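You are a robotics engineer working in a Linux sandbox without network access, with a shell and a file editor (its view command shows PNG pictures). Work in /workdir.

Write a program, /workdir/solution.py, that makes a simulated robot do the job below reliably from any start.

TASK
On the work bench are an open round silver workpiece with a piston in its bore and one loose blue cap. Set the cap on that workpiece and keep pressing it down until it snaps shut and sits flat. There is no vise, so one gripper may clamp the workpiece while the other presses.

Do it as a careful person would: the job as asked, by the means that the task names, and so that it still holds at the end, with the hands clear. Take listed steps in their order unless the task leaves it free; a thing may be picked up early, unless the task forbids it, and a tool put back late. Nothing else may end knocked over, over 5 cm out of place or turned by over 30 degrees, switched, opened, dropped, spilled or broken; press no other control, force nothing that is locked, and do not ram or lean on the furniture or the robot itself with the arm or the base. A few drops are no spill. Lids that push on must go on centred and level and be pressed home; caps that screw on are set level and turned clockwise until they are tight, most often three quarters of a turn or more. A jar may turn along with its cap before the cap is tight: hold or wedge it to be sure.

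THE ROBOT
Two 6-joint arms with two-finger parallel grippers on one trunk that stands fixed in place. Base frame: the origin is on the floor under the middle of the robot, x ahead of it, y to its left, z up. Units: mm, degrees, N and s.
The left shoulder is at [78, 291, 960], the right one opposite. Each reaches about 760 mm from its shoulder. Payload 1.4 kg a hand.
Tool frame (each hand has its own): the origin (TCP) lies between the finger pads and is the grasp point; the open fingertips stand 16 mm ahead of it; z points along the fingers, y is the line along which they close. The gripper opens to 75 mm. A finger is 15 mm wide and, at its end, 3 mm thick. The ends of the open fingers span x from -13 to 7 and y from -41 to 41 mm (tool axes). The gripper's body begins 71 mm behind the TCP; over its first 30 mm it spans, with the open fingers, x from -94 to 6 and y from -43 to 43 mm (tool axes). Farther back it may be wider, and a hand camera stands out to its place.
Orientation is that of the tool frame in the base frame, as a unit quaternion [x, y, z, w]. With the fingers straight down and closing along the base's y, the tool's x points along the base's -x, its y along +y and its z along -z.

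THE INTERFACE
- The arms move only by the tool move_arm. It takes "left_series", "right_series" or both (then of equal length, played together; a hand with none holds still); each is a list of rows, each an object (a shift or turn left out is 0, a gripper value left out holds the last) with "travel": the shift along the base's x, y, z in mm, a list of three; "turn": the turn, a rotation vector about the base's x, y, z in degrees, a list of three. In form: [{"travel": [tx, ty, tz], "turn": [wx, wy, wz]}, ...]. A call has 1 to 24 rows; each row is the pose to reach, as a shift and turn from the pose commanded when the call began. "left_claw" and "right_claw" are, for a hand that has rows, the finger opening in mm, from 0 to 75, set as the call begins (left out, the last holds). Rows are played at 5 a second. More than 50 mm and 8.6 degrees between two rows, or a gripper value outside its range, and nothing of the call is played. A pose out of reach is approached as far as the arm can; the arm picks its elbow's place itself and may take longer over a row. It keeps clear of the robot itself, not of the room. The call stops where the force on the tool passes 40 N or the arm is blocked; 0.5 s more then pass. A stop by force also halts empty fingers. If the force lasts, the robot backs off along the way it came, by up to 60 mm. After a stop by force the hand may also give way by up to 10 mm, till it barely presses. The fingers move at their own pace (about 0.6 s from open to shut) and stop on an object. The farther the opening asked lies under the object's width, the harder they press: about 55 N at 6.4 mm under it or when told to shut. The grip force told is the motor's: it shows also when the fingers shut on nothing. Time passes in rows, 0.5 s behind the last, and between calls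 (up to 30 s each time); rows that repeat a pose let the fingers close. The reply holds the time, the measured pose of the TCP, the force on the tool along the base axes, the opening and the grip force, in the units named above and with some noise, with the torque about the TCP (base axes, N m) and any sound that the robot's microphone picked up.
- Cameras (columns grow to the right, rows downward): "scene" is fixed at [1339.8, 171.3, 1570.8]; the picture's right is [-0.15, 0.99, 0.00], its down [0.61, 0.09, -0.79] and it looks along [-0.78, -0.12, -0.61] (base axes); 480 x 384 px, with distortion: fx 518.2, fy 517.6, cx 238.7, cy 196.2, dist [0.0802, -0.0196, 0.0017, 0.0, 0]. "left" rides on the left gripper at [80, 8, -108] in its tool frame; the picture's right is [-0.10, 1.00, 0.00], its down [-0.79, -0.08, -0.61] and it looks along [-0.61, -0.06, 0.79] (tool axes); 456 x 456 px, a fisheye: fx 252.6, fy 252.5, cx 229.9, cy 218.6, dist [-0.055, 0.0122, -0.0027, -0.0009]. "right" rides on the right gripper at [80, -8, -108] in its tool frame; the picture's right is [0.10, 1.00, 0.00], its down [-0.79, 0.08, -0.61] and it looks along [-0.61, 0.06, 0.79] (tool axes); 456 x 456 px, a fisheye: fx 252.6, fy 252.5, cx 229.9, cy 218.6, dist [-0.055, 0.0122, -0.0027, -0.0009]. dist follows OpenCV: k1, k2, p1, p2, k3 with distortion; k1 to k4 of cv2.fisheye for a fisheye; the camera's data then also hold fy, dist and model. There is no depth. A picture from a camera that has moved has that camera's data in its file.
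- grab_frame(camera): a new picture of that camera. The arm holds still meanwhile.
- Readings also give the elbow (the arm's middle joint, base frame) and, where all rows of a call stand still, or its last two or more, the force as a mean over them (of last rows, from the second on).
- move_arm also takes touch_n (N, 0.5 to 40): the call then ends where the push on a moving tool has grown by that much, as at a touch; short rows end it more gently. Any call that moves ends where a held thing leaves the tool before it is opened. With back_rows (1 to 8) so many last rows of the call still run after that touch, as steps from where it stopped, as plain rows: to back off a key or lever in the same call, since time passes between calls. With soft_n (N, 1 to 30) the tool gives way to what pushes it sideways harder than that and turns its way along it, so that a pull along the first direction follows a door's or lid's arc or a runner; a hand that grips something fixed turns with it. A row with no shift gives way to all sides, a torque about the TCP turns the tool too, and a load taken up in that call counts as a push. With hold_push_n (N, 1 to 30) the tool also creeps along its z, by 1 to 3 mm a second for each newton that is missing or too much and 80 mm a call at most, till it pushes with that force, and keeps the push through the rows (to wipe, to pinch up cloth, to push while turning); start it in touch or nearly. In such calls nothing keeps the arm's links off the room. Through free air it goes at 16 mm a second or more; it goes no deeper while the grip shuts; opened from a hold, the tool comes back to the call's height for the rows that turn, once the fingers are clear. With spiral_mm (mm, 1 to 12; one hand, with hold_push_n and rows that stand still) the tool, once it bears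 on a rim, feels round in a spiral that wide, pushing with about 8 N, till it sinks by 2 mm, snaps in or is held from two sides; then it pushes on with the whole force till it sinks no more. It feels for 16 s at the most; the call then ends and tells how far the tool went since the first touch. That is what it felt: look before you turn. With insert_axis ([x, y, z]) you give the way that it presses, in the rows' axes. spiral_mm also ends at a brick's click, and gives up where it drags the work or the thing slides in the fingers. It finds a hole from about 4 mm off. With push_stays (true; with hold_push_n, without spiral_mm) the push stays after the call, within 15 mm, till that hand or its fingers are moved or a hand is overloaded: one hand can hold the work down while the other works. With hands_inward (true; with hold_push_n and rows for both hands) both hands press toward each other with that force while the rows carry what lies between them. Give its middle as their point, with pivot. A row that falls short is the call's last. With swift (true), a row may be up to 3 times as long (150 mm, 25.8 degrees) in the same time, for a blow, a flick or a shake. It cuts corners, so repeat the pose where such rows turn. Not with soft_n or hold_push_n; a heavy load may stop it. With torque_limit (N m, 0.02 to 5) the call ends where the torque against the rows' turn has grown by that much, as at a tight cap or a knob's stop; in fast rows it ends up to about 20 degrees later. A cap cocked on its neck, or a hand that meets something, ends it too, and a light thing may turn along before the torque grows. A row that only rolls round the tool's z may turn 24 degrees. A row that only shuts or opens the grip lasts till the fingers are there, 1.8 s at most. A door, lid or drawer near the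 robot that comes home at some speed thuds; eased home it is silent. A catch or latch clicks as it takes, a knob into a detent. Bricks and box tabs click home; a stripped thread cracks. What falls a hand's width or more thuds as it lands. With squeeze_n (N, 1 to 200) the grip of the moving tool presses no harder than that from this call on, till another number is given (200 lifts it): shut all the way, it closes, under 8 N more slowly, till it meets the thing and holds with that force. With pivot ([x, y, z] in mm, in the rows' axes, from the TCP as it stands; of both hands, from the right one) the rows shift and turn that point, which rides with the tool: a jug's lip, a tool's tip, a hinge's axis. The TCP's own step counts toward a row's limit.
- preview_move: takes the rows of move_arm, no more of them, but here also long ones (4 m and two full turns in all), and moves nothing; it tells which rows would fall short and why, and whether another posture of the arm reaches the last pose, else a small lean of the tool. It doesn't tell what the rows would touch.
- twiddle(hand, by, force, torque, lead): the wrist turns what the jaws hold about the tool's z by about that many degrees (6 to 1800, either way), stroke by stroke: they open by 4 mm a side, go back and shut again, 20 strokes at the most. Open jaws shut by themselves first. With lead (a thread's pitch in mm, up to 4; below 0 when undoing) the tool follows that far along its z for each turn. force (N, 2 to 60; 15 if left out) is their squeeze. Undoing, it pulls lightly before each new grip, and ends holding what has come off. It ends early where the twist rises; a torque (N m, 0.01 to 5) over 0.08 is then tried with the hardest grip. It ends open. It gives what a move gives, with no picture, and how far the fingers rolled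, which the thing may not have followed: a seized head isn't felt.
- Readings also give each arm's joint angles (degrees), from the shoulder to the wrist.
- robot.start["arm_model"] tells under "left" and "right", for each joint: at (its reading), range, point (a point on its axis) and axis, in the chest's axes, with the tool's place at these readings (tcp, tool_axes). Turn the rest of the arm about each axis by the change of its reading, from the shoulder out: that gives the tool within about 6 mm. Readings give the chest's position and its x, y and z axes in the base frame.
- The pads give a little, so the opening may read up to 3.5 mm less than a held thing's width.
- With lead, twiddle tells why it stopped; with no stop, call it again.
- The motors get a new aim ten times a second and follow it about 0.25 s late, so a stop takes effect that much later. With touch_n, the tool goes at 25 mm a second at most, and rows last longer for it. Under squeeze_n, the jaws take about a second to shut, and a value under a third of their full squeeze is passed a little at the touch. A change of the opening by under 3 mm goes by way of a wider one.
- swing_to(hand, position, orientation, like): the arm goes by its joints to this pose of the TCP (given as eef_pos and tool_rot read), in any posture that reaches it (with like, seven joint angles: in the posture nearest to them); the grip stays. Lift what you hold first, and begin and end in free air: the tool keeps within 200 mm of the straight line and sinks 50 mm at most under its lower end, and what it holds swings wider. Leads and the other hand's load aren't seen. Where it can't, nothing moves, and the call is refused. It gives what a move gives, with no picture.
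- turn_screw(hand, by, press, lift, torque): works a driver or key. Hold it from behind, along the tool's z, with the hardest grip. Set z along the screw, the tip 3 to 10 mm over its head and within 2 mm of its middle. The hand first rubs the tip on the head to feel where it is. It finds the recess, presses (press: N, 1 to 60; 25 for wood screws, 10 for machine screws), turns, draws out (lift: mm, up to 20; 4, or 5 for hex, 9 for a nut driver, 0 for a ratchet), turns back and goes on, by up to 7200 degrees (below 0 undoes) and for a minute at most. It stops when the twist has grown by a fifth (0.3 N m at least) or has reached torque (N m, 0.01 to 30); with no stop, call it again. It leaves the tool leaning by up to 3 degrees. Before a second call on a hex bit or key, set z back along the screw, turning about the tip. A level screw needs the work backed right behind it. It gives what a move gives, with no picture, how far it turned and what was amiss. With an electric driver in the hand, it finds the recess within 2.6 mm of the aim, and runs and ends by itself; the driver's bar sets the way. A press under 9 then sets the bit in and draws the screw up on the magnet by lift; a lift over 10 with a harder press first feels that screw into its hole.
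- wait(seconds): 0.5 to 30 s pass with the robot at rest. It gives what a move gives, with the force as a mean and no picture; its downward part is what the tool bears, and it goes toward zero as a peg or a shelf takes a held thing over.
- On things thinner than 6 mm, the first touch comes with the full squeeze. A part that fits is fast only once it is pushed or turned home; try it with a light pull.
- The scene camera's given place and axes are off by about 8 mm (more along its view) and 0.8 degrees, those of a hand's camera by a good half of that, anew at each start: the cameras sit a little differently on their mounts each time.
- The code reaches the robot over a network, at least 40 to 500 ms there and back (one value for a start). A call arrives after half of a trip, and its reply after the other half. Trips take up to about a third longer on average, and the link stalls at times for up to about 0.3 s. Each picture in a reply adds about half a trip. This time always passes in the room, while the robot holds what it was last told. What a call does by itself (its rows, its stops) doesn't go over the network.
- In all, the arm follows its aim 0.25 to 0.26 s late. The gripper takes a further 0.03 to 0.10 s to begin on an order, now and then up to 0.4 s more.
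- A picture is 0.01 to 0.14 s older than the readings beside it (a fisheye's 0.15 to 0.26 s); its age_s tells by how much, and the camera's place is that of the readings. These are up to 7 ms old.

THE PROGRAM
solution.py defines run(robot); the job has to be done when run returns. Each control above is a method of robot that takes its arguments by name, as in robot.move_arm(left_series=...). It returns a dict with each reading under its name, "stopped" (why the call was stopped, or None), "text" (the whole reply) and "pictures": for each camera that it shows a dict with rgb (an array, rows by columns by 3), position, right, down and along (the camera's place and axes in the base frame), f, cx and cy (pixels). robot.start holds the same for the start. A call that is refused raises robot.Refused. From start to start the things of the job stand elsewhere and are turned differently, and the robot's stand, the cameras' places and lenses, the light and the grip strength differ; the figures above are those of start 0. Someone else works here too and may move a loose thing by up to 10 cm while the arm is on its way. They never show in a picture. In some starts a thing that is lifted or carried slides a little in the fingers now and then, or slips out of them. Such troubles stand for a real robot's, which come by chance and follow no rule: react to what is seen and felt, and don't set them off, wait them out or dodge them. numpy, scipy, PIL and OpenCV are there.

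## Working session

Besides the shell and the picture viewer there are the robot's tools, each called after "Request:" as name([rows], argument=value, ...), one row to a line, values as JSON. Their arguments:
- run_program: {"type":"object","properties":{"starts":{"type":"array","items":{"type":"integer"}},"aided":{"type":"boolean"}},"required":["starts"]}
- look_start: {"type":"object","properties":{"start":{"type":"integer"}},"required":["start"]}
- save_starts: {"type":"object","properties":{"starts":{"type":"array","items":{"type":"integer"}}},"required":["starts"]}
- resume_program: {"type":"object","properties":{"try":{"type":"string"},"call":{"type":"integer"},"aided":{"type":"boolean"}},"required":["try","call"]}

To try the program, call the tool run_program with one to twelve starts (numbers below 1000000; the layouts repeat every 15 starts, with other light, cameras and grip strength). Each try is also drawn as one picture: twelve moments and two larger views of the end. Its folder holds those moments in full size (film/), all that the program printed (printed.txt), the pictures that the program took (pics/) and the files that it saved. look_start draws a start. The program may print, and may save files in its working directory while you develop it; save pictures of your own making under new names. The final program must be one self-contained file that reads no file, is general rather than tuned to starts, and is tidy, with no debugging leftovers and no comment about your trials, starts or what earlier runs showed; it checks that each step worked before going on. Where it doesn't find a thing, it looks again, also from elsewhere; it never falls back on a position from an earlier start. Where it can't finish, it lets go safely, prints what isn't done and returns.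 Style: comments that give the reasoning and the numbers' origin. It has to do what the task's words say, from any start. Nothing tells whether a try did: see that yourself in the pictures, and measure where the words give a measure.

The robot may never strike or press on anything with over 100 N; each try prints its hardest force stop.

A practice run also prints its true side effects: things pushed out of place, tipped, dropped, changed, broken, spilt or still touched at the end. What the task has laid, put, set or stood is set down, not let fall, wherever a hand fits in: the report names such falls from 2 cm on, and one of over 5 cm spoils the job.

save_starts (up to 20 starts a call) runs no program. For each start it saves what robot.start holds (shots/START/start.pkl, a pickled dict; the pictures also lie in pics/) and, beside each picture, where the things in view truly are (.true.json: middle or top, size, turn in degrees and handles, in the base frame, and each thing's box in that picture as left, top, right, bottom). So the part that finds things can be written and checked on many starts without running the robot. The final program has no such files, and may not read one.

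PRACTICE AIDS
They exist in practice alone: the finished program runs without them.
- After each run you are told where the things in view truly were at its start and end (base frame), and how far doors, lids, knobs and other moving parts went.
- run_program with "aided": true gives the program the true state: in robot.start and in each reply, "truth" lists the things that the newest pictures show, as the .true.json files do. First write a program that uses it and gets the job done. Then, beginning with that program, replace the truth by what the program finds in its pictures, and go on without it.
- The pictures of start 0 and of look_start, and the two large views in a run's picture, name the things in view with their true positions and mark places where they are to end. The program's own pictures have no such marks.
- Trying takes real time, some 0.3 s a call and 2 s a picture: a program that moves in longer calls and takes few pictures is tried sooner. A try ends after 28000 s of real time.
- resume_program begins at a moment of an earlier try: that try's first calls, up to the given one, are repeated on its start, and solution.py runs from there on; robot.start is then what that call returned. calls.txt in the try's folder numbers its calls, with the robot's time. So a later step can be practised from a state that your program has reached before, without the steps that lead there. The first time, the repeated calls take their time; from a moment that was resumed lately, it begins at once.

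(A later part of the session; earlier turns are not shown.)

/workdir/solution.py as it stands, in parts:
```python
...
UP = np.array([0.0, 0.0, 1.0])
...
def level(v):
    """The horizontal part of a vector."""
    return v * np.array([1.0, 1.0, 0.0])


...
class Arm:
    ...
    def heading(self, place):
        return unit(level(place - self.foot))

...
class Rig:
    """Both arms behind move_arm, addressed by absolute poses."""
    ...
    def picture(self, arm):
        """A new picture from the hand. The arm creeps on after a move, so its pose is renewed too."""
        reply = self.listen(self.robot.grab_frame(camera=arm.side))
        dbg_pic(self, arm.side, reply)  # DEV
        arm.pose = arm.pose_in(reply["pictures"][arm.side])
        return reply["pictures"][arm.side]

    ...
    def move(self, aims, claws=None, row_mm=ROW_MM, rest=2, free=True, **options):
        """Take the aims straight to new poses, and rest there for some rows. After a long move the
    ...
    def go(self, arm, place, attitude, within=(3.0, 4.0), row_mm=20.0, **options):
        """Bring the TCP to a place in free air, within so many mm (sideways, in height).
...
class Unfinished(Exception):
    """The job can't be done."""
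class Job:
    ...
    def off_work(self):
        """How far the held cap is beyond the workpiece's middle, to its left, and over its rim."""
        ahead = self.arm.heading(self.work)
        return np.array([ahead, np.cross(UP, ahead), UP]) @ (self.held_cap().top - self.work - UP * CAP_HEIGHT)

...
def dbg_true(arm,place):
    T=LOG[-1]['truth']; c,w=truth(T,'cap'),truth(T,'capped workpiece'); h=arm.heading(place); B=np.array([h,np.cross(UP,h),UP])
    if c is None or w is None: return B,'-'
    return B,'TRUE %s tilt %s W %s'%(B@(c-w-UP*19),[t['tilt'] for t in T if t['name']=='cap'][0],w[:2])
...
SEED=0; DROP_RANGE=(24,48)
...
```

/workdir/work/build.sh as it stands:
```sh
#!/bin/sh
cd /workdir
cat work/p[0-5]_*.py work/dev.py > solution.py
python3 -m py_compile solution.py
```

```bash
cd /workdir; for d in runs/044*; do echo == $d; grep -v '^  t' $d/dbg.txt | sed -n '/DROP\|left the tool/,$p' | grep -v "draw\|held \[\|^work\|^lean\|^offset" | sed 's/skew \[[^]]*\]//' | cut -c1-150 | head -32; done
```

```text
== runs/044_start48
DROP at 39.40787449889174 [  7.9 -42.4   0. ]
!! setback dropped
[pic 7] !! setback the cap is not in the fingers
[pic 8] cap [535.    4.6 785.9] [ 8.8 -8. ] 1.00  TRUE [-10.1 -55.7 -25. ] tilt 180 W [573.  50.]
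[pic 9] cap [536.2   5.8 789.7] [ 3.1 -0.1] 0.83  TRUE [-10.3 -55.7 -25. ] tilt 180 W [573.  50.]
drag [ 40. -56.  -0.] lean 32.0
[pic 10] touch [ 3.6 -1.9 -1.7]  Fz 3.8 TRUE [-12.3 -54.9 -25. ] tilt 180 W [573.  50.]
[pic 11] borne [ 3.3 -1.9 -1.7]  Fz 2.9 TRUE [-12.3 -54.9 -25. ] tilt 180 W [573.  50.]
[pic 12] dragged [ 24.1 -32.2  -0.5]  Fz 2.8 TRUE [ 16.6 -68.6 -25. ] tilt 180 W [573.  50.]
[pic 13] cap [561.6 -15.7 791.9] [ 0.2 -0.2] 0.93  TRUE [-47.5 -51.3 -25. ] tilt 180 W [573.  50.]
[pic 14] cap [559.5 -14.9 794.7] [ 0.4 -0. ] 0.95  TRUE [-47.6 -51.1 -25. ] tilt 180 W [573.  50.]
[pic 15] cap [559.9 -14.8 794.5] [-0.3  0.1] 1.00  TRUE [-47.6 -51.1 -25. ] tilt 180 W [573.  50.]
grip miss [-0.  -0.2 -0.5]
sag [-1.2 -0.8 -0.8]
[pic 20] landed [-8.3 -0.4 -2.1] Fz 2.4 TRUE [-6.6  0.9  1. ] tilt 178 W [573.  50.]
pressed 13 False gap 3.0 tilt 0.2 [ 3.1  0.9 -2.1] Fz 2.6 TRUE [4.7 1.6 1. ] tilt 180 W [573.  50.]
!! setback the cap has missed the bore
[pic 27] landed [ 3.6  1.5 -4.4] Fz 3.5 TRUE [4.7 1.6 1. ] tilt 179 W [573.  50.]
pressed 13 False gap -3.0 tilt 0.8 [-9.1  1.4 -3.9] Fz 3.0 TRUE [-8.3  2.   0. ] tilt 180 W [573.  50.]
!! setback the cap has missed the bore
[pic 33] landed [-7.   1.9 -1.4] Fz 2.9 TRUE [-2.5  1.7  1. ] tilt 180 W [573.  50.]
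pressed 13 False gap 1.6 tilt 10.2 [ 2.   1.6 -3. ] Fz 3.1 TRUE [7.5 2.1 0. ] tilt 180 W [573.  50.]
!! setback the cap has missed the bore
[pic 41] landed [ 3.9  1.8 -4.6] Fz 2.4 TRUE [4.7 1.6 1. ] tilt 179 W [573.  50.]
pressed 13 False gap -3.0 tilt 0.4 [-9.8  2.3 -4.2] Fz 1.5 TRUE [-8.9  1.2  0. ] tilt 180 W [573.  50.]
!! setback the cap has missed the bore
[pic 48] landed [-9.1  1.8 -3. ] Fz 3.9 TRUE [-7.5  1.5  0. ] tilt 180 W [573.  50.]
pressed 13 False gap 1.4 tilt 8.3 [ 3.7  0.6 -4.3] Fz 1.5 TRUE [6.1 1.9 0. ] tilt 180 W [573.  50.]
!! setback the cap has missed the bore
[pic 55] landed [ 1.1  0.8 -3.4] Fz 3.5 TRUE [2.  1.1 0. ] tilt 179 W [573.  51.]
pressed 13 False gap -2.8 tilt 0.3 [-9.2  1.8 -3.6] Fz 2.8 TRUE [-8.3  2.   0. ] tilt 180 W [573.  50.]
!! setback the cap has missed the bore
== runs/044_start53
DROP at 28.84661961285566 [  4.2 -32.6   0. ]
!! setback dropped
[pic 9] !! setback the cap is not in the fingers
[pic 10] cap [630.  -12.  789.8] [ 6.  -4.9] 0.91  TRUE [ 24.1 -33.6 -25. ] tilt 0 W [603.  50.]
[pic 11] cap [614.4  -0.1 801.5] [-3.9  0.7] 0.78  TRUE [ 23.9 -33.7 -25. ] tilt 0 W [603.  50.]
drag [  8. -64.  -0.] lean 35.0
[pic 12] touch [ 2.6 -1.8  1. ]  Fz 3.0 TRUE [ 21.8 -35.1 -25. ] tilt 0 W [603.  50.]
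[pic 13] borne [ 2.8 -1.6  0. ]  Fz 3.3 TRUE [ 21.8 -35.1 -25. ] tilt 0 W [603.  50.]
[pic 14] dragged [ -5.8 -30.7 -12. ]  Fz 3.6 TRUE [ 20.1 -33.7 -25. ] tilt 0 W [603.  50.]
[pic 15] cap [609.1  15.2 790.5] [ 0.4 -0.9] 0.96  TRUE [-15.9 -35.8 -25. ] tilt 0 W [603.  50.]
[pic 16] cap [610.1  12.  797.3] [0.7 0.4] 0.98  TRUE [-15.8 -35.9 -25. ] tilt 0 W [603.  50.]
drag [ 40. -48.  -0.] lean 38.5
[pic 17] touch [ 5.6  3.2 -0.1]  Fz 3.3 TRUE [-17.5 -36.3 -25. ] tilt 0 W [603.  51.]
[pic 18] borne [ 4.4  3.2 -0.6]  Fz 3.0 TRUE [-17.5 -36.3 -25. ] tilt 0 W [603.  51.]
[pic 19] dragged [ 14.8 -35.2 -12.5]  Fz 3.5 TRUE [-19.1 -38.8 -25. ] tilt 0 W [603.  51.]
[pic 20] cap [612.   10.9 794.5] [-0.2 -1.3] 0.97  TRUE [-16.7 -39.9 -25. ] tilt 0 W [603.  51.]
[pic 21] cap [612.7   9.9 797.3] [-0.4 -0.2] 0.95  TRUE [-16.7 -39.9 -25. ] tilt 0 W [603.  51.]
drag [  8. -64.  -0.] lean 38.5
[pic 22] touch [ 4.3  2.3 -0.1]  Fz 2.2 TRUE [-17.8 -38.5 -25. ] tilt 0 W [603.  51.]
[pic 23] borne [ 3.9  1.6 -0.8]  Fz 2.7 TRUE [-17.8 -38.5 -25. ] tilt 0 W [603.  51.]
[pic 24] dragged [  0.8 -40.6 -12.8]  Fz 1.1 TRUE [-17.5 -36.3 -25. ] tilt 0 W [603.  51.]
[pic 25] cap [612.1  16.1 792.3] [-0.  -1.2] 0.95  TRUE [-15.5 -37.2 -25. ] tilt 0 W [603.  51.]
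[pic 26] cap [611.8  12.8 797.4] [0.4 0.1] 0.96  TRUE [-15.4 -37.3 -25. ] tilt 0 W [603.  51.]
drag [ 40. -48.  -0.] lean 39.0
[pic 27] touch [ 4.3  2.6 -0.7]  Fz 2.4 TRUE [-15.3 -36.5 -25. ] tilt 0 W [603.  51.]
[pic 28] borne [ 3.8  2.1 -1.3]  Fz 2.6 TRUE [-15.3 -36.5 -25. ] tilt 0 W [603.  51.]
[pic 29] dragged [ 13.5 -35.2 -13.1]  Fz 3.3 TRUE [-16.6 -40.4 -25. ] tilt 0 W [603.  51.]
[pic 30] cap [614.6  10.8 794. ] [-0.1 -1.6] 0.95  TRUE [-14.  -41.4 -25. ] tilt 0 W [603.  51.]
[pic 31] cap [615.1   9.7 796.8] [-0.2 -0.3] 0.96  TRUE [-14.  -41.4 -25. ] tilt 0 W [603.  51.]
drag [  8. -64.  -0.] lean 39.0
[pic 32] touch [4.5 2.6 0.7]  Fz 2.4 TRUE [-15.3 -40.1 -25. ] tilt 0 W [603.  51.]
[pic 33] borne [ 4.   2.4 -0.2]  Fz 3.7 TRUE [-15.3 -40.1 -25. ] tilt 0 W [603.  51.]
== runs/044_start54
DROP at 30.22962824023809 [ -0.3 -34.2   0. ]
!! setback dropped
[pic 7] !! setback the cap is not in the fingers
[pic 8] cap [627.9 -34.9 795.1] [11.7  3.7] 1.00  TRUE [-18.6 -39.9 -25. ] tilt 0 W [617.   0.]
[pic 9] cap [622.9 -43.8 800.6] [-0.4 -0.1] 1.00  TRUE [-18.2 -40.  -25. ] tilt 0 W [617.   0.]
drag [-16. -56.  -0.] lean 34.5
[pic 10] touch [5.2 2.3 1.7]  Fz 2.3 TRUE [-19.5 -38.4 -25. ] tilt 0 W [617.   0.]
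[pic 11] borne [4.5 2.2 1.3]  Fz 3.9 TRUE [-19.5 -38.4 -25. ] tilt 0 W [617.   0.]
[pic 12] dragged [-14.2 -38.9 -11.3]  Fz 0.8 TRUE [-22.  -34.7 -25. ] tilt 0 W [617.   0.]
[pic 13] cap [617.7 -34.  795.7] [-0.2 -0.7] 0.95  TRUE [-20.4 -35.7 -25. ] tilt 0 W [617.   0.]
[pic 14] cap [617.8 -37.4 800.1] [-0.1 -0. ] 0.99  TRUE [-20.2 -35.8 -25. ] tilt 0 W [617.   0.]
drag [ 40. -48.  -0.] lean 34.0
[pic 15] touch [4.  1.7 1.6]  Fz 4.3 TRUE [-20.9 -34.2 -25. ] tilt 0 W [617.   0.]
[pic 16] borne [3.4 2.  0.9]  Fz 4.4 TRUE [-20.9 -34.2 -25. ] tilt 0 W [617.   0.]
!! stopped in row 12 (right hand): the force on the tool passed its limit at 40 N (the readings are from after the stop); the commanded pose is now th
!! setback stopped in row 12 (right hand): the force on the tool passed its limit at 40 N (the readings are from after the stop); the commanded pose i
[pic 17] cap [595.7   4.9 797. ] [-0.2 -1. ] 0.95  TRUE [-36.7 -15.9 -25. ] tilt 0 W [618.  30.]
[pic 18] cap [597.1   2.8 800.5] [-0.1 -0.2] 1.00  TRUE [-36.6 -16.1 -25. ] tilt 0 W [618.  30.]
[pic 19] cap [598.1   0.9 800.9] [0.2 0.1] 1.00  TRUE [-36.6 -16.2 -25. ] tilt 0 W [618.  30.]
grip miss [ 0.7  0.4 -1.6]
sag [-0.5 -0.2 -3.1]
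[pic 21] cap [598.1   0.6 801.6] [-0.1  0. ] 1.00  TRUE [-36.6 -16.2 -25. ] tilt 0 W [618.  30.]
grip miss [-0.5 -0.8  0.6]
sag [-0.3 -0.8  0.9]
!! setback the workpiece is out of sight
spot [622.1 -87.4 763.6]
[pic 25] mount right [ 3.1 -0.  -1.6] 0.94
[pic 26] mount left [-5.1 -2.1 -1.4] 0.98
survey [631.6 -70.6 790.9] [(array([611.3,  41. , 807.9]), 0.73), (array([612. ,  38.6, 798.1]), 0.65)]
[pic 27] cap [636.5 -75.6 793.6] [13.5  4.5] 0.98  TRUE [ -35.2 -109.7  -25. ] tilt 0 W [618.  30.]
[pic 28] cap [629.7 -86.1 800.1] [0.1 0.1] 0.99  TRUE [ -33.9 -110.1  -25. ] tilt 0 W [618.  30.]
[pic 29] cap [629.8 -85.5 801.1] [-0.2  0.1] 1.00  TRUE [ -34.  -110.1  -25. ] tilt 0 W [618.  30.]
== runs/044_start55
DROP at 29.684134031358326 [  1.5 -31.5   0. ]
!! setback dropped
[pic 11] !! setback the cap is not in the fingers
[pic 12] cap [757.7 -76.1 780.5] [11.9  2. ] 1.00  TRUE [-10.7 -89.  -25. ] tilt 180 W [723.   0.]
[pic 13] cap [750.5 -91.1 798.8] [-1.2 -0.5] 0.77  TRUE [ -9.2 -89.2 -25. ] tilt 180 W [723.   0.]
drag [-32. -56.  -0.] lean 53.5
[pic 14] touch [ 0.6 -0.1  0.8]  Fz 2.9 TRUE [-19.7 -86.8 -25. ] tilt 180 W [723.   0.]
[pic 15] borne [-0.5 -0.2 -0.6]  Fz 4.6 TRUE [-19.7 -86.8 -25. ] tilt 180 W [723.   0.]
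[pic 16] dragged [-22.1 -32.4  -0.9]  Fz 3.3 TRUE [ -47.9 -104.6  -25. ] tilt 180 W [723.   0.]
[pic 17] cap [ 719.3 -117.9  786.4] [14.2  4.1] 1.00  TRUE [ -45.  -114.1  -25. ] tilt 180 W [723.   0.]
[pic 18] cap [ 713.8 -123.8  798. ] [1.6 0.6] 0.96  TRUE [ -44.3 -114.4  -25. ] tilt 180 W [723.   0.]
[pic 19] cap [ 715.5 -124.9  798. ] [0.4 0. ] 0.88  TRUE [ -44.  -114.5  -25. ] tilt 180 W [723.   0.]
grip miss [-0.6 -0.2  0.5]
sag [-1.1 -0.7 -0.3]
[pic 25] landed [-9.3 -0.7 -1.6] Fz 2.2 TRUE [-8.1  1.5  0. ] tilt 175 W [724.   0.]
pressed 13 False gap 0.6 tilt 2.1 [ 2.1 -0.  -1.5] Fz 3.7 TRUE [2.2 0.1 0. ] tilt 180 W [724.   1.]
pressed 18 False gap -0.9 tilt 0.6 [ 3.2 -0.8 -2. ] Fz 1.4 TRUE [2.6 1.  0. ] tilt 180 W [724.   1.]
!! setback the cap has missed the bore
[pic 33] landed [ 6.2  0.4 -2.6] Fz 2.1 TRUE [ 6.3 -0.6  1. ] tilt 177 W [724.   1.]
[pic 35] !! setback the cap is not in the fingers
[pic 36] cap [728.8   8.3 811.5] [ 0.  -1.2] 0.95  TRUE [-6.7 -0.2  0. ] tilt 180 W [724.   0.]
[pic 37] cap [723.8  -3.1 825. ] [-2.1 -0.1] 0.80  TRUE [-6.7 -0.3  0. ] tilt 180 W [724.   0.]
[pic 38] cap [724.2  -6.2 827.4] [-4.6 -5.7] 0.74  TRUE [-6.7 -0.3  0. ] tilt 180 W [724.   0.]
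grip miss [ 0.1 -0.1 -0.3]
sag [3.1 0.7 4.8]
[pic 39] !! setback the cap is not in the fingers
[pic 40] cap [718.6   7.3 813.8] [-0.2 -1.2] 0.99  TRUE [-13.    2.8   0. ] tilt 180 W [724.   0.]
[pic 41] cap [716.5  -3.6 825.3] [0.1 0.5] 0.90  TRUE [-13.1   2.6   0. ] tilt 180 W [724.   0.]
[pic 42] cap [717.   -6.2 826.8] [12.8  1. ] 0.72  TRUE [-13.1   2.6   0. ] tilt 180 W [724.   0.]
grip miss [-0.6 -0.7 -0. ]
sag [-1.3 -1.1 -0.7]
!! stopped in row 3 (right hand): the held thing left the tool; the commanded pose is now the measured one ['stopped in row 3 (right hand): the held t
```

```bash
cd /workdir/work; cat > x9.py <<'E'

# practice harness: let the cap fall once, somewhere on its way onto the workpiece, and see how it lands
_swing = Rig.swing
_init = Job.__init__
def init(self, robot): _init(self, robot); self.rig.job = self
Job.__init__ = init
def swing_and_drop(self, arm, place):
    job = self.job
    rng = np.random.default_rng(int(abs(self.robot.start['left_eef_pos'][0]) * 10) + SEED)
    off = rng.uniform(*DROP_RANGE)
    self.go(arm, arm.tcp + UP * (HEIGHT - job.off_work()[2]), arm.hand, (4.0, 1.5), row_mm=3.0)
    way = level(arm.tcp - place); side = np.cross(UP, arm.heading(place))
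    _swing(self, arm, place + side * np.sign(way @ side) * off)
    keep = arm.pose; self.picture(arm); print('before', dbg_true(arm, place)[1])
    self.move({arm: arm.aim}, claws={arm: 50.0}, rest=6)
    self.move({arm: (arm.aim[0] + UP * 40, arm.aim[1])})
    self.picture(arm); print('after ', dbg_true(arm, place)[1])
    raise Unfinished('test')
Rig.swing = swing_and_drop
Job.withdraw = lambda self: None
E
sh build.sh; (echo "SEED=1; DROP_RANGE=(16,42); HEIGHT=5"; cat x9.py) >> ../solution.py
```

```text
(no output)
```

Request:
run_program(starts=[2,3,4,5,6,7,8,9,12,13,14,17], aided=true)

```text
start 2: the program ran to its end; ended at 67 s after 39 calls; force stops 0; side effects: none; picture: runs/045_start2/film.png
truly, at the start (base frame, mm): capped workpiece middle [564.0, 0.0, 797.0], turned -90.0 degrees; cap middle [610.0, -130.0, 791.0], turned -90.0 degrees; fitted piston middle [564.0, 0.0, 800.0], turned -170.0 degrees
truly, at the end (base frame, mm): capped workpiece middle [564.0, 1.0, 797.0], turned -90.0 degrees; cap middle [585.0, -50.0, 791.0], turned -168.0 degrees; fitted piston middle [564.0, 0.0, 800.0], turned -170.0 degrees; sponge middle [784.0, -30.0, 801.0]; nut middle [802.0, 92.0, 803.0], turned -65.0 degrees; steel parts dish middle [819.0, 100.0, 806.0], turned -90.0 degrees; nut middle [832.0, 76.0, 803.0], turned -15.0 degrees; nut middle [807.0, 128.0, 803.0], turned -90.0 degrees; nut middle [826.0, 101.0, 803.0], turned -40.0 degrees; hex key middle [810.0, -210.0, 787.0], turned -70.0 degrees; cross screwdriver middle [894.0, -140.0, 800.0], turned -86.0 degrees; piston middle [812.0, -328.0, 798.0], turned -90.0 degrees; piston middle [826.0, -364.0, 798.0], turned -90.0 degrees; piston middle [872.0,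 -334.0, 798.0], turned -90.0 degrees
truly, parts that move: kitchen scale tare button slides from 0 (shut) to 2 (open) mm: -0 at the start, -0 to -0 on the way, -0 at the end
before TRUE [-12.6 -32.1   9. ] tilt 1 W [564.   0.]
after  TRUE [ -8.7 -54.5 -25. ] tilt 0 W [564.   1.]
Not done: test.

start 3: the program ran to its end; ended at 79 s after 36 calls; force stops 0; side effects: capped silver/cap tipped; picture: runs/045_start3/film.png
truly, at the start (base frame, mm): capped workpiece middle [573.0, 50.0, 797.0], turned -90.0 degrees; fitted piston middle [573.0, 50.0, 800.0], turned -170.0 degrees; cap middle [610.0, -80.0, 791.0], turned -90.0 degrees
truly, at the end (base frame, mm): capped workpiece middle [573.0, 50.0, 797.0], turned -90.0 degrees; cap middle [570.0, 12.0, 805.0], turned 7.0 degrees; fitted piston middle [573.0, 50.0, 800.0], turned -170.0 degrees; sponge middle [793.0, 20.0, 801.0]; nut middle [811.0, 142.0, 803.0], turned -65.0 degrees; steel parts dish middle [828.0, 150.0, 806.0], turned -90.0 degrees; nut middle [841.0, 126.0, 803.0], turned -15.0 degrees; nut middle [835.0, 151.0, 803.0], turned -40.0 degrees; hex key middle [810.0, -160.0, 787.0], turned -70.0 degrees; cross screwdriver middle [903.0, -90.0, 800.0], turned -86.0 degrees; piston middle [812.0, -278.0, 798.0], turned -90.0 degrees; piston middle [826.0, -314.0, 798.0], turned -90.0 degrees; piston middle [872.0, -284.0, 798.0], turned -90.0 degrees; piston tray middle [845.0, -330.0, 793.0], turned -90.0 degrees
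truly, parts that move: kitchen scale tare button slides from 0 (shut) to 2 (open) mm: -0 at the start, -0 to -0 on the way, -0 at the end
before TRUE [-11.8 -25.9   1. ] tilt 0 W [573.  50.]
after  TRUE [-24.1 -29.6 -11. ] tilt 90 W [573.  50.]
Not done: test.

start 4: the program ran to its end; ended at 61 s after 33 calls; force stops 0; side effects: capped silver/cap tipped; picture: runs/045_start4/film.png
truly, at the start (base frame, mm): capped workpiece middle [556.0, 50.0, 797.0], turned -90.0 degrees; fitted piston middle [556.0, 50.0, 800.0], turned -170.0 degrees; cap middle [610.0, -80.0, 791.0], turned -90.0 degrees
truly, at the end (base frame, mm): capped workpiece middle [556.0, 50.0, 797.0], turned -90.0 degrees; cap middle [548.0, 21.0, 804.0], turned -58.0 degrees; fitted piston middle [556.0, 50.0, 800.0], turned -170.0 degrees; sponge middle [776.0, 20.0, 801.0]; nut middle [794.0, 142.0, 803.0], turned -65.0 degrees; steel parts dish middle [811.0, 150.0, 806.0], turned -90.0 degrees; nut middle [824.0, 126.0, 803.0], turned -15.0 degrees; nut middle [799.0, 178.0, 803.0], turned -90.0 degrees; nut middle [818.0, 151.0, 803.0], turned -40.0 degrees; hex key middle [810.0, -160.0, 787.0], turned -70.0 degrees; cross screwdriver middle [886.0, -90.0, 800.0], turned -86.0 degrees; piston middle [812.0, -278.0, 798.0], turned -90.0 degrees; piston middle [826.0, -314.0, 798.0], turned -90.0 degrees
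before TRUE [-22.  -17.6   6. ] tilt 1 W [556.  50.]
after  TRUE [-23.2 -19.2 -12. ] tilt 62 W [556.  50.]
Not done: test.

start 5: the program ran to its end; ended at 78 s after 37 calls; force stops 0; side effects: none; picture: runs/045_start5/film.png
truly, at the start (base frame, mm): capped workpiece middle [672.0, 0.0, 797.0], turned -90.0 degrees; cap middle [660.0, -130.0, 791.0], turned -90.0 degrees; fitted piston middle [672.0, 0.0, 800.0], turned -170.0 degrees
truly, at the end (base frame, mm): capped workpiece middle [672.0, 0.0, 797.0], turned -90.0 degrees; cap middle [662.0, -39.0, 791.0], turned -83.0 degrees; fitted piston middle [672.0, 0.0, 800.0], turned -170.0 degrees; sponge middle [892.0, -30.0, 801.0]; hex key middle [860.0, -210.0, 787.0], turned -70.0 degrees; steel parts dish middle [927.0, 100.0, 806.0], turned -90.0 degrees; piston middle [862.0, -328.0, 798.0], turned -90.0 degrees; cross screwdriver middle [1002.0, -140.0, 800.0], turned -86.0 degrees; piston middle [876.0, -364.0, 798.0], turned -90.0 degrees; piston middle [922.0, -334.0, 798.0], turned -90.0 degrees; piston tray middle [895.0, -380.0, 793.0], turned -90.0 degrees
before TRUE [-24.9 -25.7   1. ] tilt 1 W [672.   0.]
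after  TRUE [-26.2 -30.6 -25. ] tilt 0 W [672.   0.]
Not done: test.

start 6: the program ran to its end; ended at 68 s after 32 calls; force stops 0; side effects: capped silver/cap tipped; picture: runs/045_start6/film.png
truly, at the start (base frame, mm): capped workpiece middle [566.0, 50.0, 797.0], turned -90.0 degrees; fitted piston middle [566.0, 50.0, 800.0], turned -170.0 degrees; cap middle [610.0, -80.0, 791.0], turned -90.0 degrees
truly, at the end (base frame, mm): capped workpiece middle [566.0, 50.0, 797.0], turned -90.0 degrees; cap middle [566.0, 14.0, 805.0], turned 26.0 degrees; fitted piston middle [566.0, 50.0, 800.0], turned -170.0 degrees; sponge middle [786.0, 20.0, 801.0]; nut middle [804.0, 142.0, 803.0], turned -65.0 degrees; steel parts dish middle [821.0, 150.0, 806.0], turned -90.0 degrees; nut middle [834.0, 126.0, 803.0], turned -15.0 degrees; nut middle [828.0, 151.0, 803.0], turned -40.0 degrees; hex key middle [810.0, -160.0, 787.0], turned -70.0 degrees; cross screwdriver middle [896.0, -90.0, 800.0], turned -86.0 degrees; piston middle [826.0, -314.0, 798.0], turned -90.0 degrees; piston middle [872.0, -284.0, 798.0], turned -90.0 degrees
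truly, parts that move: kitchen scale tare button slides from 0 (shut) to 2 (open) mm: -0 at the start, -0 to -0 on the way, -0 at the end
before TRUE [ -9.6 -17.7   1. ] tilt 0 W [566.  50.]
after  TRUE [-20.2 -29.8 -11. ] tilt 90 W [566.  50.]
Not done: test.

start 7: the program ran to its end; ended at 65 s after 34 calls; force stops 0; side effects: none; picture: runs/045_start7/film.png
truly, at the start (base frame, mm): capped workpiece middle [621.0, 50.0, 797.0], turned -90.0 degrees; fitted piston middle [621.0, 50.0, 800.0], turned -170.0 degrees; cap middle [660.0, -80.0, 791.0], turned -90.0 degrees
truly, at the end (base frame, mm): capped workpiece middle [621.0, 50.0, 797.0], turned -90.0 degrees; cap middle [639.0, 4.0, 791.0], turned -108.0 degrees; fitted piston middle [621.0, 50.0, 800.0], turned -170.0 degrees; sponge middle [841.0, 20.0, 801.0]; nut middle [859.0, 142.0, 803.0], turned -65.0 degrees; steel parts dish middle [876.0, 150.0, 806.0], turned -90.0 degrees; nut middle [889.0, 126.0, 803.0], turned -15.0 degrees; nut middle [883.0, 151.0, 803.0], turned -40.0 degrees; hex key middle [860.0, -160.0, 787.0], turned -70.0 degrees; cross screwdriver middle [951.0, -90.0, 800.0], turned -86.0 degrees; piston middle [862.0, -278.0, 798.0], turned -90.0 degrees; piston middle [876.0, -314.0, 798.0], turned -90.0 degrees; piston middle [922.0, -284.0, 798.0], turned -90.0 degrees; piston tray middle [895.0, -330.0, 793.0], turned -90.0 degrees
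before TRUE [-11.8 -34.2  -2. ] tilt 4 W [621.  50.]
after  TRUE [-10.3 -48.3 -25. ] tilt 0 W [621.  50.]
Not done: test.

start 8: the program ran to its end; ended at 76 s after 39 calls; force stops 0; side effects: capped silver/cap tipped; picture: runs/045_start8/film.png
truly, at the start (base frame, mm): capped workpiece middle [603.0, 50.0, 797.0], turned -90.0 degrees; fitted piston middle [603.0, 50.0, 800.0], turned -170.0 degrees; cap middle [660.0, -80.0, 791.0], turned -90.0 degrees
truly, at the end (base frame, mm): capped workpiece middle [603.0, 50.0, 797.0], turned -90.0 degrees; cap middle [602.0, 20.0, 805.0], turned -61.0 degrees; fitted piston middle [603.0, 50.0, 800.0], turned -170.0 degrees; sponge middle [823.0, 20.0, 801.0]; nut middle [841.0, 142.0, 803.0], turned -65.0 degrees; steel parts dish middle [858.0, 150.0, 806.0], turned -90.0 degrees; nut middle [871.0, 126.0, 803.0], turned -15.0 degrees; hex key middle [860.0, -160.0, 787.0], turned -70.0 degrees; cross screwdriver middle [933.0, -90.0, 800.0], turned -86.0 degrees; piston middle [862.0, -278.0, 798.0], turned -90.0 degrees; piston middle [876.0, -314.0, 798.0], turned -90.0 degrees
truly, parts that move: kitchen scale tare button slides from 0 (shut) to 2 (open) mm: -0 at the start, -0 to -0 on the way, -0 at the end
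before TRUE [-13.5 -21.    3. ] tilt 0 W [603.  50.]
after  TRUE [-17.1 -24.7 -11. ] tilt 65 W [603.  50.]
Not done: test.

start 9: the program ran to its end; ended at 59 s after 32 calls; force stops 0; side effects: capped silver/cap tipped; picture: runs/045_start9/film.png
truly, at the start (base frame, mm): capped workpiece middle [617.0, 0.0, 797.0], turned -90.0 degrees; fitted piston middle [617.0, 0.0, 800.0], turned -170.0 degrees; cap middle [660.0, -130.0, 791.0], turned -90.0 degrees
truly, at the end (base frame, mm): capped workpiece middle [617.0, 0.0, 797.0], turned -90.0 degrees; fitted piston middle [617.0, 0.0, 800.0], turned -170.0 degrees; cap middle [608.0, -61.0, 791.0], turned 59.0 degrees; sponge middle [837.0, -30.0, 801.0]; nut middle [855.0, 92.0, 803.0], turned -65.0 degrees; steel parts dish middle [872.0, 100.0, 806.0], turned -90.0 degrees; nut middle [879.0, 101.0, 803.0], turned -40.0 degrees; hex key middle [860.0, -210.0, 787.0], turned -70.0 degrees; cross screwdriver middle [947.0, -140.0, 800.0], turned -86.0 degrees; piston middle [862.0, -328.0, 798.0], turned -90.0 degrees; piston middle [876.0, -364.0, 798.0], turned -90.0 degrees; piston middle [922.0, -334.0, 798.0], turned -90.0 degrees
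truly, parts that move: kitchen scale tare button slides from 0 (shut) to 2 (open) mm: -0 at the start, -0 to -0 on the way, -0 at the end
before TRUE [-16.1 -23.1   9. ] tilt 1 W [617.   0.]
after  TRUE [-37.2 -49.1 -25. ] tilt 180 W [617.   0.]
Not done: test.

start 12: the program ran to its end; ended at 68 s after 37 calls; force stops 0; side effects: capped silver/cap tipped; picture: runs/045_start12/film.png
truly, at the start (base frame, mm): capped workpiece middle [600.0, 89.0, 797.0], turned -90.0 degrees; cap middle [610.0, -80.0, 791.0], turned -90.0 degrees; fitted piston middle [600.0, 89.0, 800.0], turned -170.0 degrees
truly, at the end (base frame, mm): capped workpiece middle [600.0, 89.0, 797.0], turned -90.0 degrees; cap middle [600.0, 51.0, 805.0], turned 0.0 degrees; fitted piston middle [600.0, 89.0, 800.0], turned -170.0 degrees; sponge middle [820.0, 59.0, 801.0]; steel parts dish middle [855.0, 189.0, 806.0], turned -90.0 degrees; nut middle [843.0, 217.0, 803.0], turned -90.0 degrees; hex key middle [810.0, -160.0, 787.0], turned -70.0 degrees; cross screwdriver middle [930.0, -51.0, 800.0], turned -86.0 degrees
before TRUE [-15.  -22.5   4. ] tilt 1 W [600.  89.]
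after  TRUE [-22.2 -30.8 -11. ] tilt 90 W [600.  89.]
Not done: test.

start 13: the program ran to its end; ended at 121 s after 70 calls; force stops 0; side effects: none; picture: runs/045_start13/film.png
truly, at the start (base frame, mm): capped workpiece middle [683.0, 50.0, 797.0], turned -90.0 degrees; cap middle [660.0, -80.0, 791.0], turned -90.0 degrees; fitted piston middle [683.0, 50.0, 800.0], turned -170.0 degrees
truly, at the end (base frame, mm): capped workpiece middle [683.0, 50.0, 797.0], turned -90.0 degrees; cap middle [600.0, 31.0, 791.0], turned -84.0 degrees; fitted piston middle [683.0, 50.0, 800.0], turned -170.0 degrees; sponge middle [903.0, 20.0, 801.0]; hex key middle [860.0, -160.0, 787.0], turned -70.0 degrees; steel parts dish middle [938.0, 150.0, 806.0], turned -90.0 degrees; piston middle [862.0, -278.0, 798.0], turned -90.0 degrees; cross screwdriver middle [1013.0, -90.0, 800.0], turned -86.0 degrees
before TRUE [-85.6  28.7   1. ] tilt 0 W [683.  50.]
after  TRUE [-79.5  30.6 -25. ] tilt 0 W [683.  50.]
Not done: test.

start 14: the program ran to its end; ended at 71 s after 43 calls; force stops 0; side effects: none; picture: runs/045_start14/film.png
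truly, at the start (base frame, mm): capped workpiece middle [683.0, 50.0, 797.0], turned -90.0 degrees; cap middle [660.0, -80.0, 791.0], turned -90.0 degrees; fitted piston middle [683.0, 50.0, 800.0], turned -170.0 degrees
truly, at the end (base frame, mm): capped workpiece middle [679.0, 58.0, 797.0], turned -89.0 degrees; cap middle [700.0, 15.0, 791.0], turned -80.0 degrees; fitted piston middle [679.0, 58.0, 800.0], turned -169.0 degrees; sponge middle [903.0, 20.0, 801.0]; hex key middle [860.0, -160.0, 787.0], turned -70.0 degrees; steel parts dish middle [938.0, 150.0, 806.0], turned -90.0 degrees; cross screwdriver middle [1013.0, -90.0, 800.0], turned -86.0 degrees; piston tray middle [895.0, -330.0, 793.0], turned -90.0 degrees; left press button middle [1103.0, -106.0, 810.0], slid to -0.0 (shut 0.0, open 4.0)
truly, parts that move: left press button slides from 0 (shut) to 4 (open) mm: -0 at the start, -0 to -0 on the way, -0 at the end
before TRUE [ -0.6 -30.9   1. ] tilt 8 W [679.  58.]
after  TRUE [ -3.5 -47.7 -25. ] tilt 0 W [679.  58.]
Not done: test.

start 17: the program ran to its end; ended at 91 s after 52 calls; force stops 0; side effects: none; picture: runs/045_start17/film.png
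truly, at the start (base frame, mm): capped workpiece middle [564.0, 0.0, 797.0], turned -90.0 degrees; fitted piston middle [564.0, 0.0, 800.0], turned -170.0 degrees; cap middle [610.0, -130.0, 791.0], turned -90.0 degrees
truly, at the end (base frame, mm): capped workpiece middle [564.0, 0.0, 797.0], turned -90.0 degrees; cap middle [575.0, -42.0, 791.0], turned -81.0 degrees; fitted piston middle [564.0, 0.0, 800.0], turned -170.0 degrees; sponge middle [784.0, -30.0, 801.0]; nut middle [802.0, 92.0, 803.0], turned -65.0 degrees; nut middle [832.0, 76.0, 803.0], turned -15.0 degrees; steel parts dish middle [819.0, 100.0, 806.0], turned -90.0 degrees; nut middle [807.0, 128.0, 803.0], turned -90.0 degrees; nut middle [826.0, 101.0, 803.0], turned -40.0 degrees; hex key middle [810.0, -210.0, 787.0], turned -70.0 degrees; cross screwdriver middle [894.0, -140.0, 800.0], turned -86.0 degrees; piston middle [812.0, -328.0, 798.0], turned -90.0 degrees; piston middle [826.0, -364.0, 798.0], turned -90.0 degrees; piston middle [872.0, -334.0, 798.0], turned -90.0 degrees; piston tray middle [845.0, -380.0, 793.0], turned -90.0 degrees
truly, parts that move: kitchen scale tare button slides from 0 (shut) to 2 (open) mm: -0 at the start, -0 to -0 on the way, -0 at the end
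before TRUE [-13.  -42.4   5. ] tilt 0 W [564.   0.]
after  TRUE [-12.5 -41.6 -25. ] tilt 0 W [564.   0.]
Not done: test.
```

```bash
cd /workdir/work && ls && cat build.sh && wc -l p*.py dev.py && cat p0_head.py p1_camera.py
```

```text
a.png
base0.py
build.sh
dev.py
held.pkl
kin.py
lib.py
mont.py
p0_head.py
p1_camera.py
p2_motion.py
p3_parts.py
p4_work.py
p5_job.py
scenes.png
show.sh
slots.py
t1.py
t10.py
t11.py
t12.py
t13.py
t14.py
t15.py
t16.py
t17.py
t18.py
t19.py
t2.py
t20.py
t21.py
t22.py
t23.py
t24.py
t25.py
t26.py
t27.py
t28.py
t29.py
t3.py
t30.py
t31.py
t4.py
t40.py
t41.py
t42.py
t5.py
t6.py
t7.py
t8.py
t9.py
trueE.pkl
trueW.pkl
trueW2.pkl
vis0.py
wp.png
x1.py
x2.py
x3.py
x4.py
x5.py
x6.py
x7.py
x8.py
x9.py
#!/bin/sh
cd /workdir
cat work/p[0-5]_*.py work/dev.py > solution.py
python3 -m py_compile solution.py
    8 p0_head.py
  129 p1_camera.py
  273 p2_motion.py
  122 p3_parts.py
  112 p4_work.py
  523 p5_job.py
   32 dev.py
 1199 total
"""Set the blue cap on the silver workpiece and press it home."""
import cv2
import numpy as np
from scipy.ndimage import gaussian_filter, map_coordinates
from scipy.optimize import least_squares, minimize
from scipy.spatial.transform import Rotation

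UP = np.array([0.0, 0.0, 1.0])


def unit(v):
    return v / np.linalg.norm(v, axis=-1, keepdims=True)


def level(v):
    """The horizontal part of a vector."""
    return v * np.array([1.0, 1.0, 0.0])


def tilt(axis):
    """Degrees from the vertical."""
    return np.degrees(np.arccos(min(axis[2], 1.0)))


def turn(rotvec):
    return Rotation.from_rotvec(rotvec).as_matrix()


# ---------------------------------------------------------------- pictures

def camera_pose(picture):
    axes = np.column_stack([picture["right"], picture["down"], picture["along"]])
    return np.array(picture["position"], float), Rotation.from_matrix(axes).as_matrix()


class View:
    """One picture with its camera, at the given pose or at a corrected one."""

    def __init__(self, picture, pose=None):
        self.rgb = picture["rgb"].astype(np.float32)
        self.eye, self.axes = pose or camera_pose(picture)
        self.focal = np.array([picture["f"], picture["fy"]])
        self.centre = np.array([picture["cx"], picture["cy"]])
        self.dist = np.array(picture["dist"], float)
        self.fisheye = picture["model"] == "fisheye"
        self.grey = gaussian_filter(self.rgb.mean(2), 0.5)

    def project(self, points):
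        x, y, z = np.moveaxis((points - self.eye) @ self.axes, -1, 0)
        k = self.dist
        if self.fisheye:
            radius = np.hypot(x, y) + 1e-9
            angle = np.arctan2(radius, z)
            scale = angle * np.polyval([k[3], k[2], k[1], k[0], 1.0], angle ** 2) / radius
            u, v = x * scale, y * scale
        else:
            x, y = x / z, y / z
            r2 = x * x + y * y
            scale = np.polyval([k[4], k[1], k[0], 1.0], r2)
            u = x * scale + 2 * k[2] * x * y + k[3] * (r2 + 2 * x * x)
            v = y * scale + 2 * k[3] * x * y + k[2] * (r2 + 2 * y * y)
        return np.stack([u, v], -1) * self.focal + self.centre

    def rays(self, pixels):
        undistort = cv2.fisheye.undistortPoints if self.fisheye else cv2.undistortPoints
        lens = np.array([[self.focal[0], 0, self.centre[0]], [0, self.focal[1], self.centre[1]], [0, 0, 1]])
        flat = undistort(np.array(pixels, float).reshape(-1, 1, 2), lens, self.dist)[:, 0]
        return unit(np.c_[flat, np.ones(len(flat))] @ self.axes.T)

    def outline(self, points, tangents):
        """Pixels of points on a curve, and the curve's normals in the picture (to its left)."""
        pixels = self.project(points)
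        run = unit(self.project(points + 0.2 * tangents) - pixels)
        return pixels, np.stack([run[..., 1], -run[..., 0]], -1)


def sample(image, pixels):
    return map_coordinates(image, [pixels[..., 1], pixels[..., 0]], order=1, mode="nearest")


def rise(image, pixels, normals, half=0.7):
    """How much the image grows across an edge, along its normals."""
    return sample(image, pixels + half * normals) - sample(image, pixels - half * normals)


def snap_to_edges(image, pixels, normals, reach):
    """For each outline point the steepest rise within `reach` pixels: its place and its height."""
    steps = np.arange(-reach, reach + 0.01, 0.25)
    rises = rise(image, pixels[:, None] + steps[:, None] * normals[:, None], normals[:, None])
    height = rises.max(1)
    # The middle of the peak's upper part is steadier than its very top.
    peak = np.clip(rises - 0.6 * height[:, None], 0, None) * (np.abs(steps - steps[rises.argmax(1), None]) < 1.6)
    found = (peak * steps).sum(1) / (peak.sum(1) + 1e-9)
    return pixels + found[:, None] * normals, height


# ---------------------------------------------------------------- the fingers

def finger_outline(opening):
    """Points and tangents (tool frame) of the fingertips' outline as the hand's camera sees it.
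    Measured in its pictures: the end is 12 mm wide and 2.7 mm thick; going back, the finger
    thickens by 0.18 and widens by 0.78 mm a mm."""
    points, tangents = [], []
    for side in (1, -1):
        inner = side * opening / 2
        corners = np.array([[-6 - 0.78 * 20, inner, -4], [-6, inner, 16], [6, inner, 16],
                            [6, inner + side * 2.7, 16], [6, inner + side * (2.7 + 0.18 * 22), -6]])
        for a, b, count in zip(corners, corners[1:], (12, 4, 3, 12)):
            points += [a + (b - a) * (i + 0.5) / count for i in range(count)]
            tangents += [side * unit(b - a)] * count
    return np.array(points), np.array(tangents)


def find_mount(view, pose, opening):
    """The camera sits some mm off on its mount. Find the offset (camera axes) that puts the dark,
    open fingers where the picture shows them, and the share of their outline that agrees."""
    points, tangents = finger_outline(opening)
    points, tangents = pose[0] + points @ pose[1].T, tangents @ pose[1].T
    normals = view.outline(points, tangents)[1]
    shade = np.log(view.grey + 8)
    steps = np.arange(-12.0, 12.1, 0.75)
    grid = np.stack(np.meshgrid(steps, steps, np.arange(-13.5, 13.6, 1.5)), -1).reshape(-1, 3)
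    pixels = view.project(points - (grid @ view.axes.T)[:, None])
    mount = grid[np.clip(rise(shade, pixels, normals, 1.3), -0.3, 0.3).mean(1).argmax()]

    def drawn(p):     # the offset, and a small roll of the picture about the fingertips
        middle = points.mean(0)
        return view.project(middle + (points - middle) @ turn(view.axes[:, 2] * p[3]).T - view.axes @ p[:3])

    p = np.r_[mount, 0.0]
    for reach in (2.5, 1.5):
        edges, height = snap_to_edges(view.grey, drawn(p), normals, reach)
        weight = np.clip(height / 8, 0, 1)
        p = least_squares(lambda q: np.r_[weight * ((drawn(q) - edges) * normals).sum(1), 20 * q[3]],
                          p, loss="soft_l1", f_scale=0.3, x_scale=[1, 1, 1, 0.01]).x
    agrees = (np.abs(((drawn(p) - edges) * normals).sum(1)) < 0.7) & (height > 4)
    return p[:3], agrees.mean()
```

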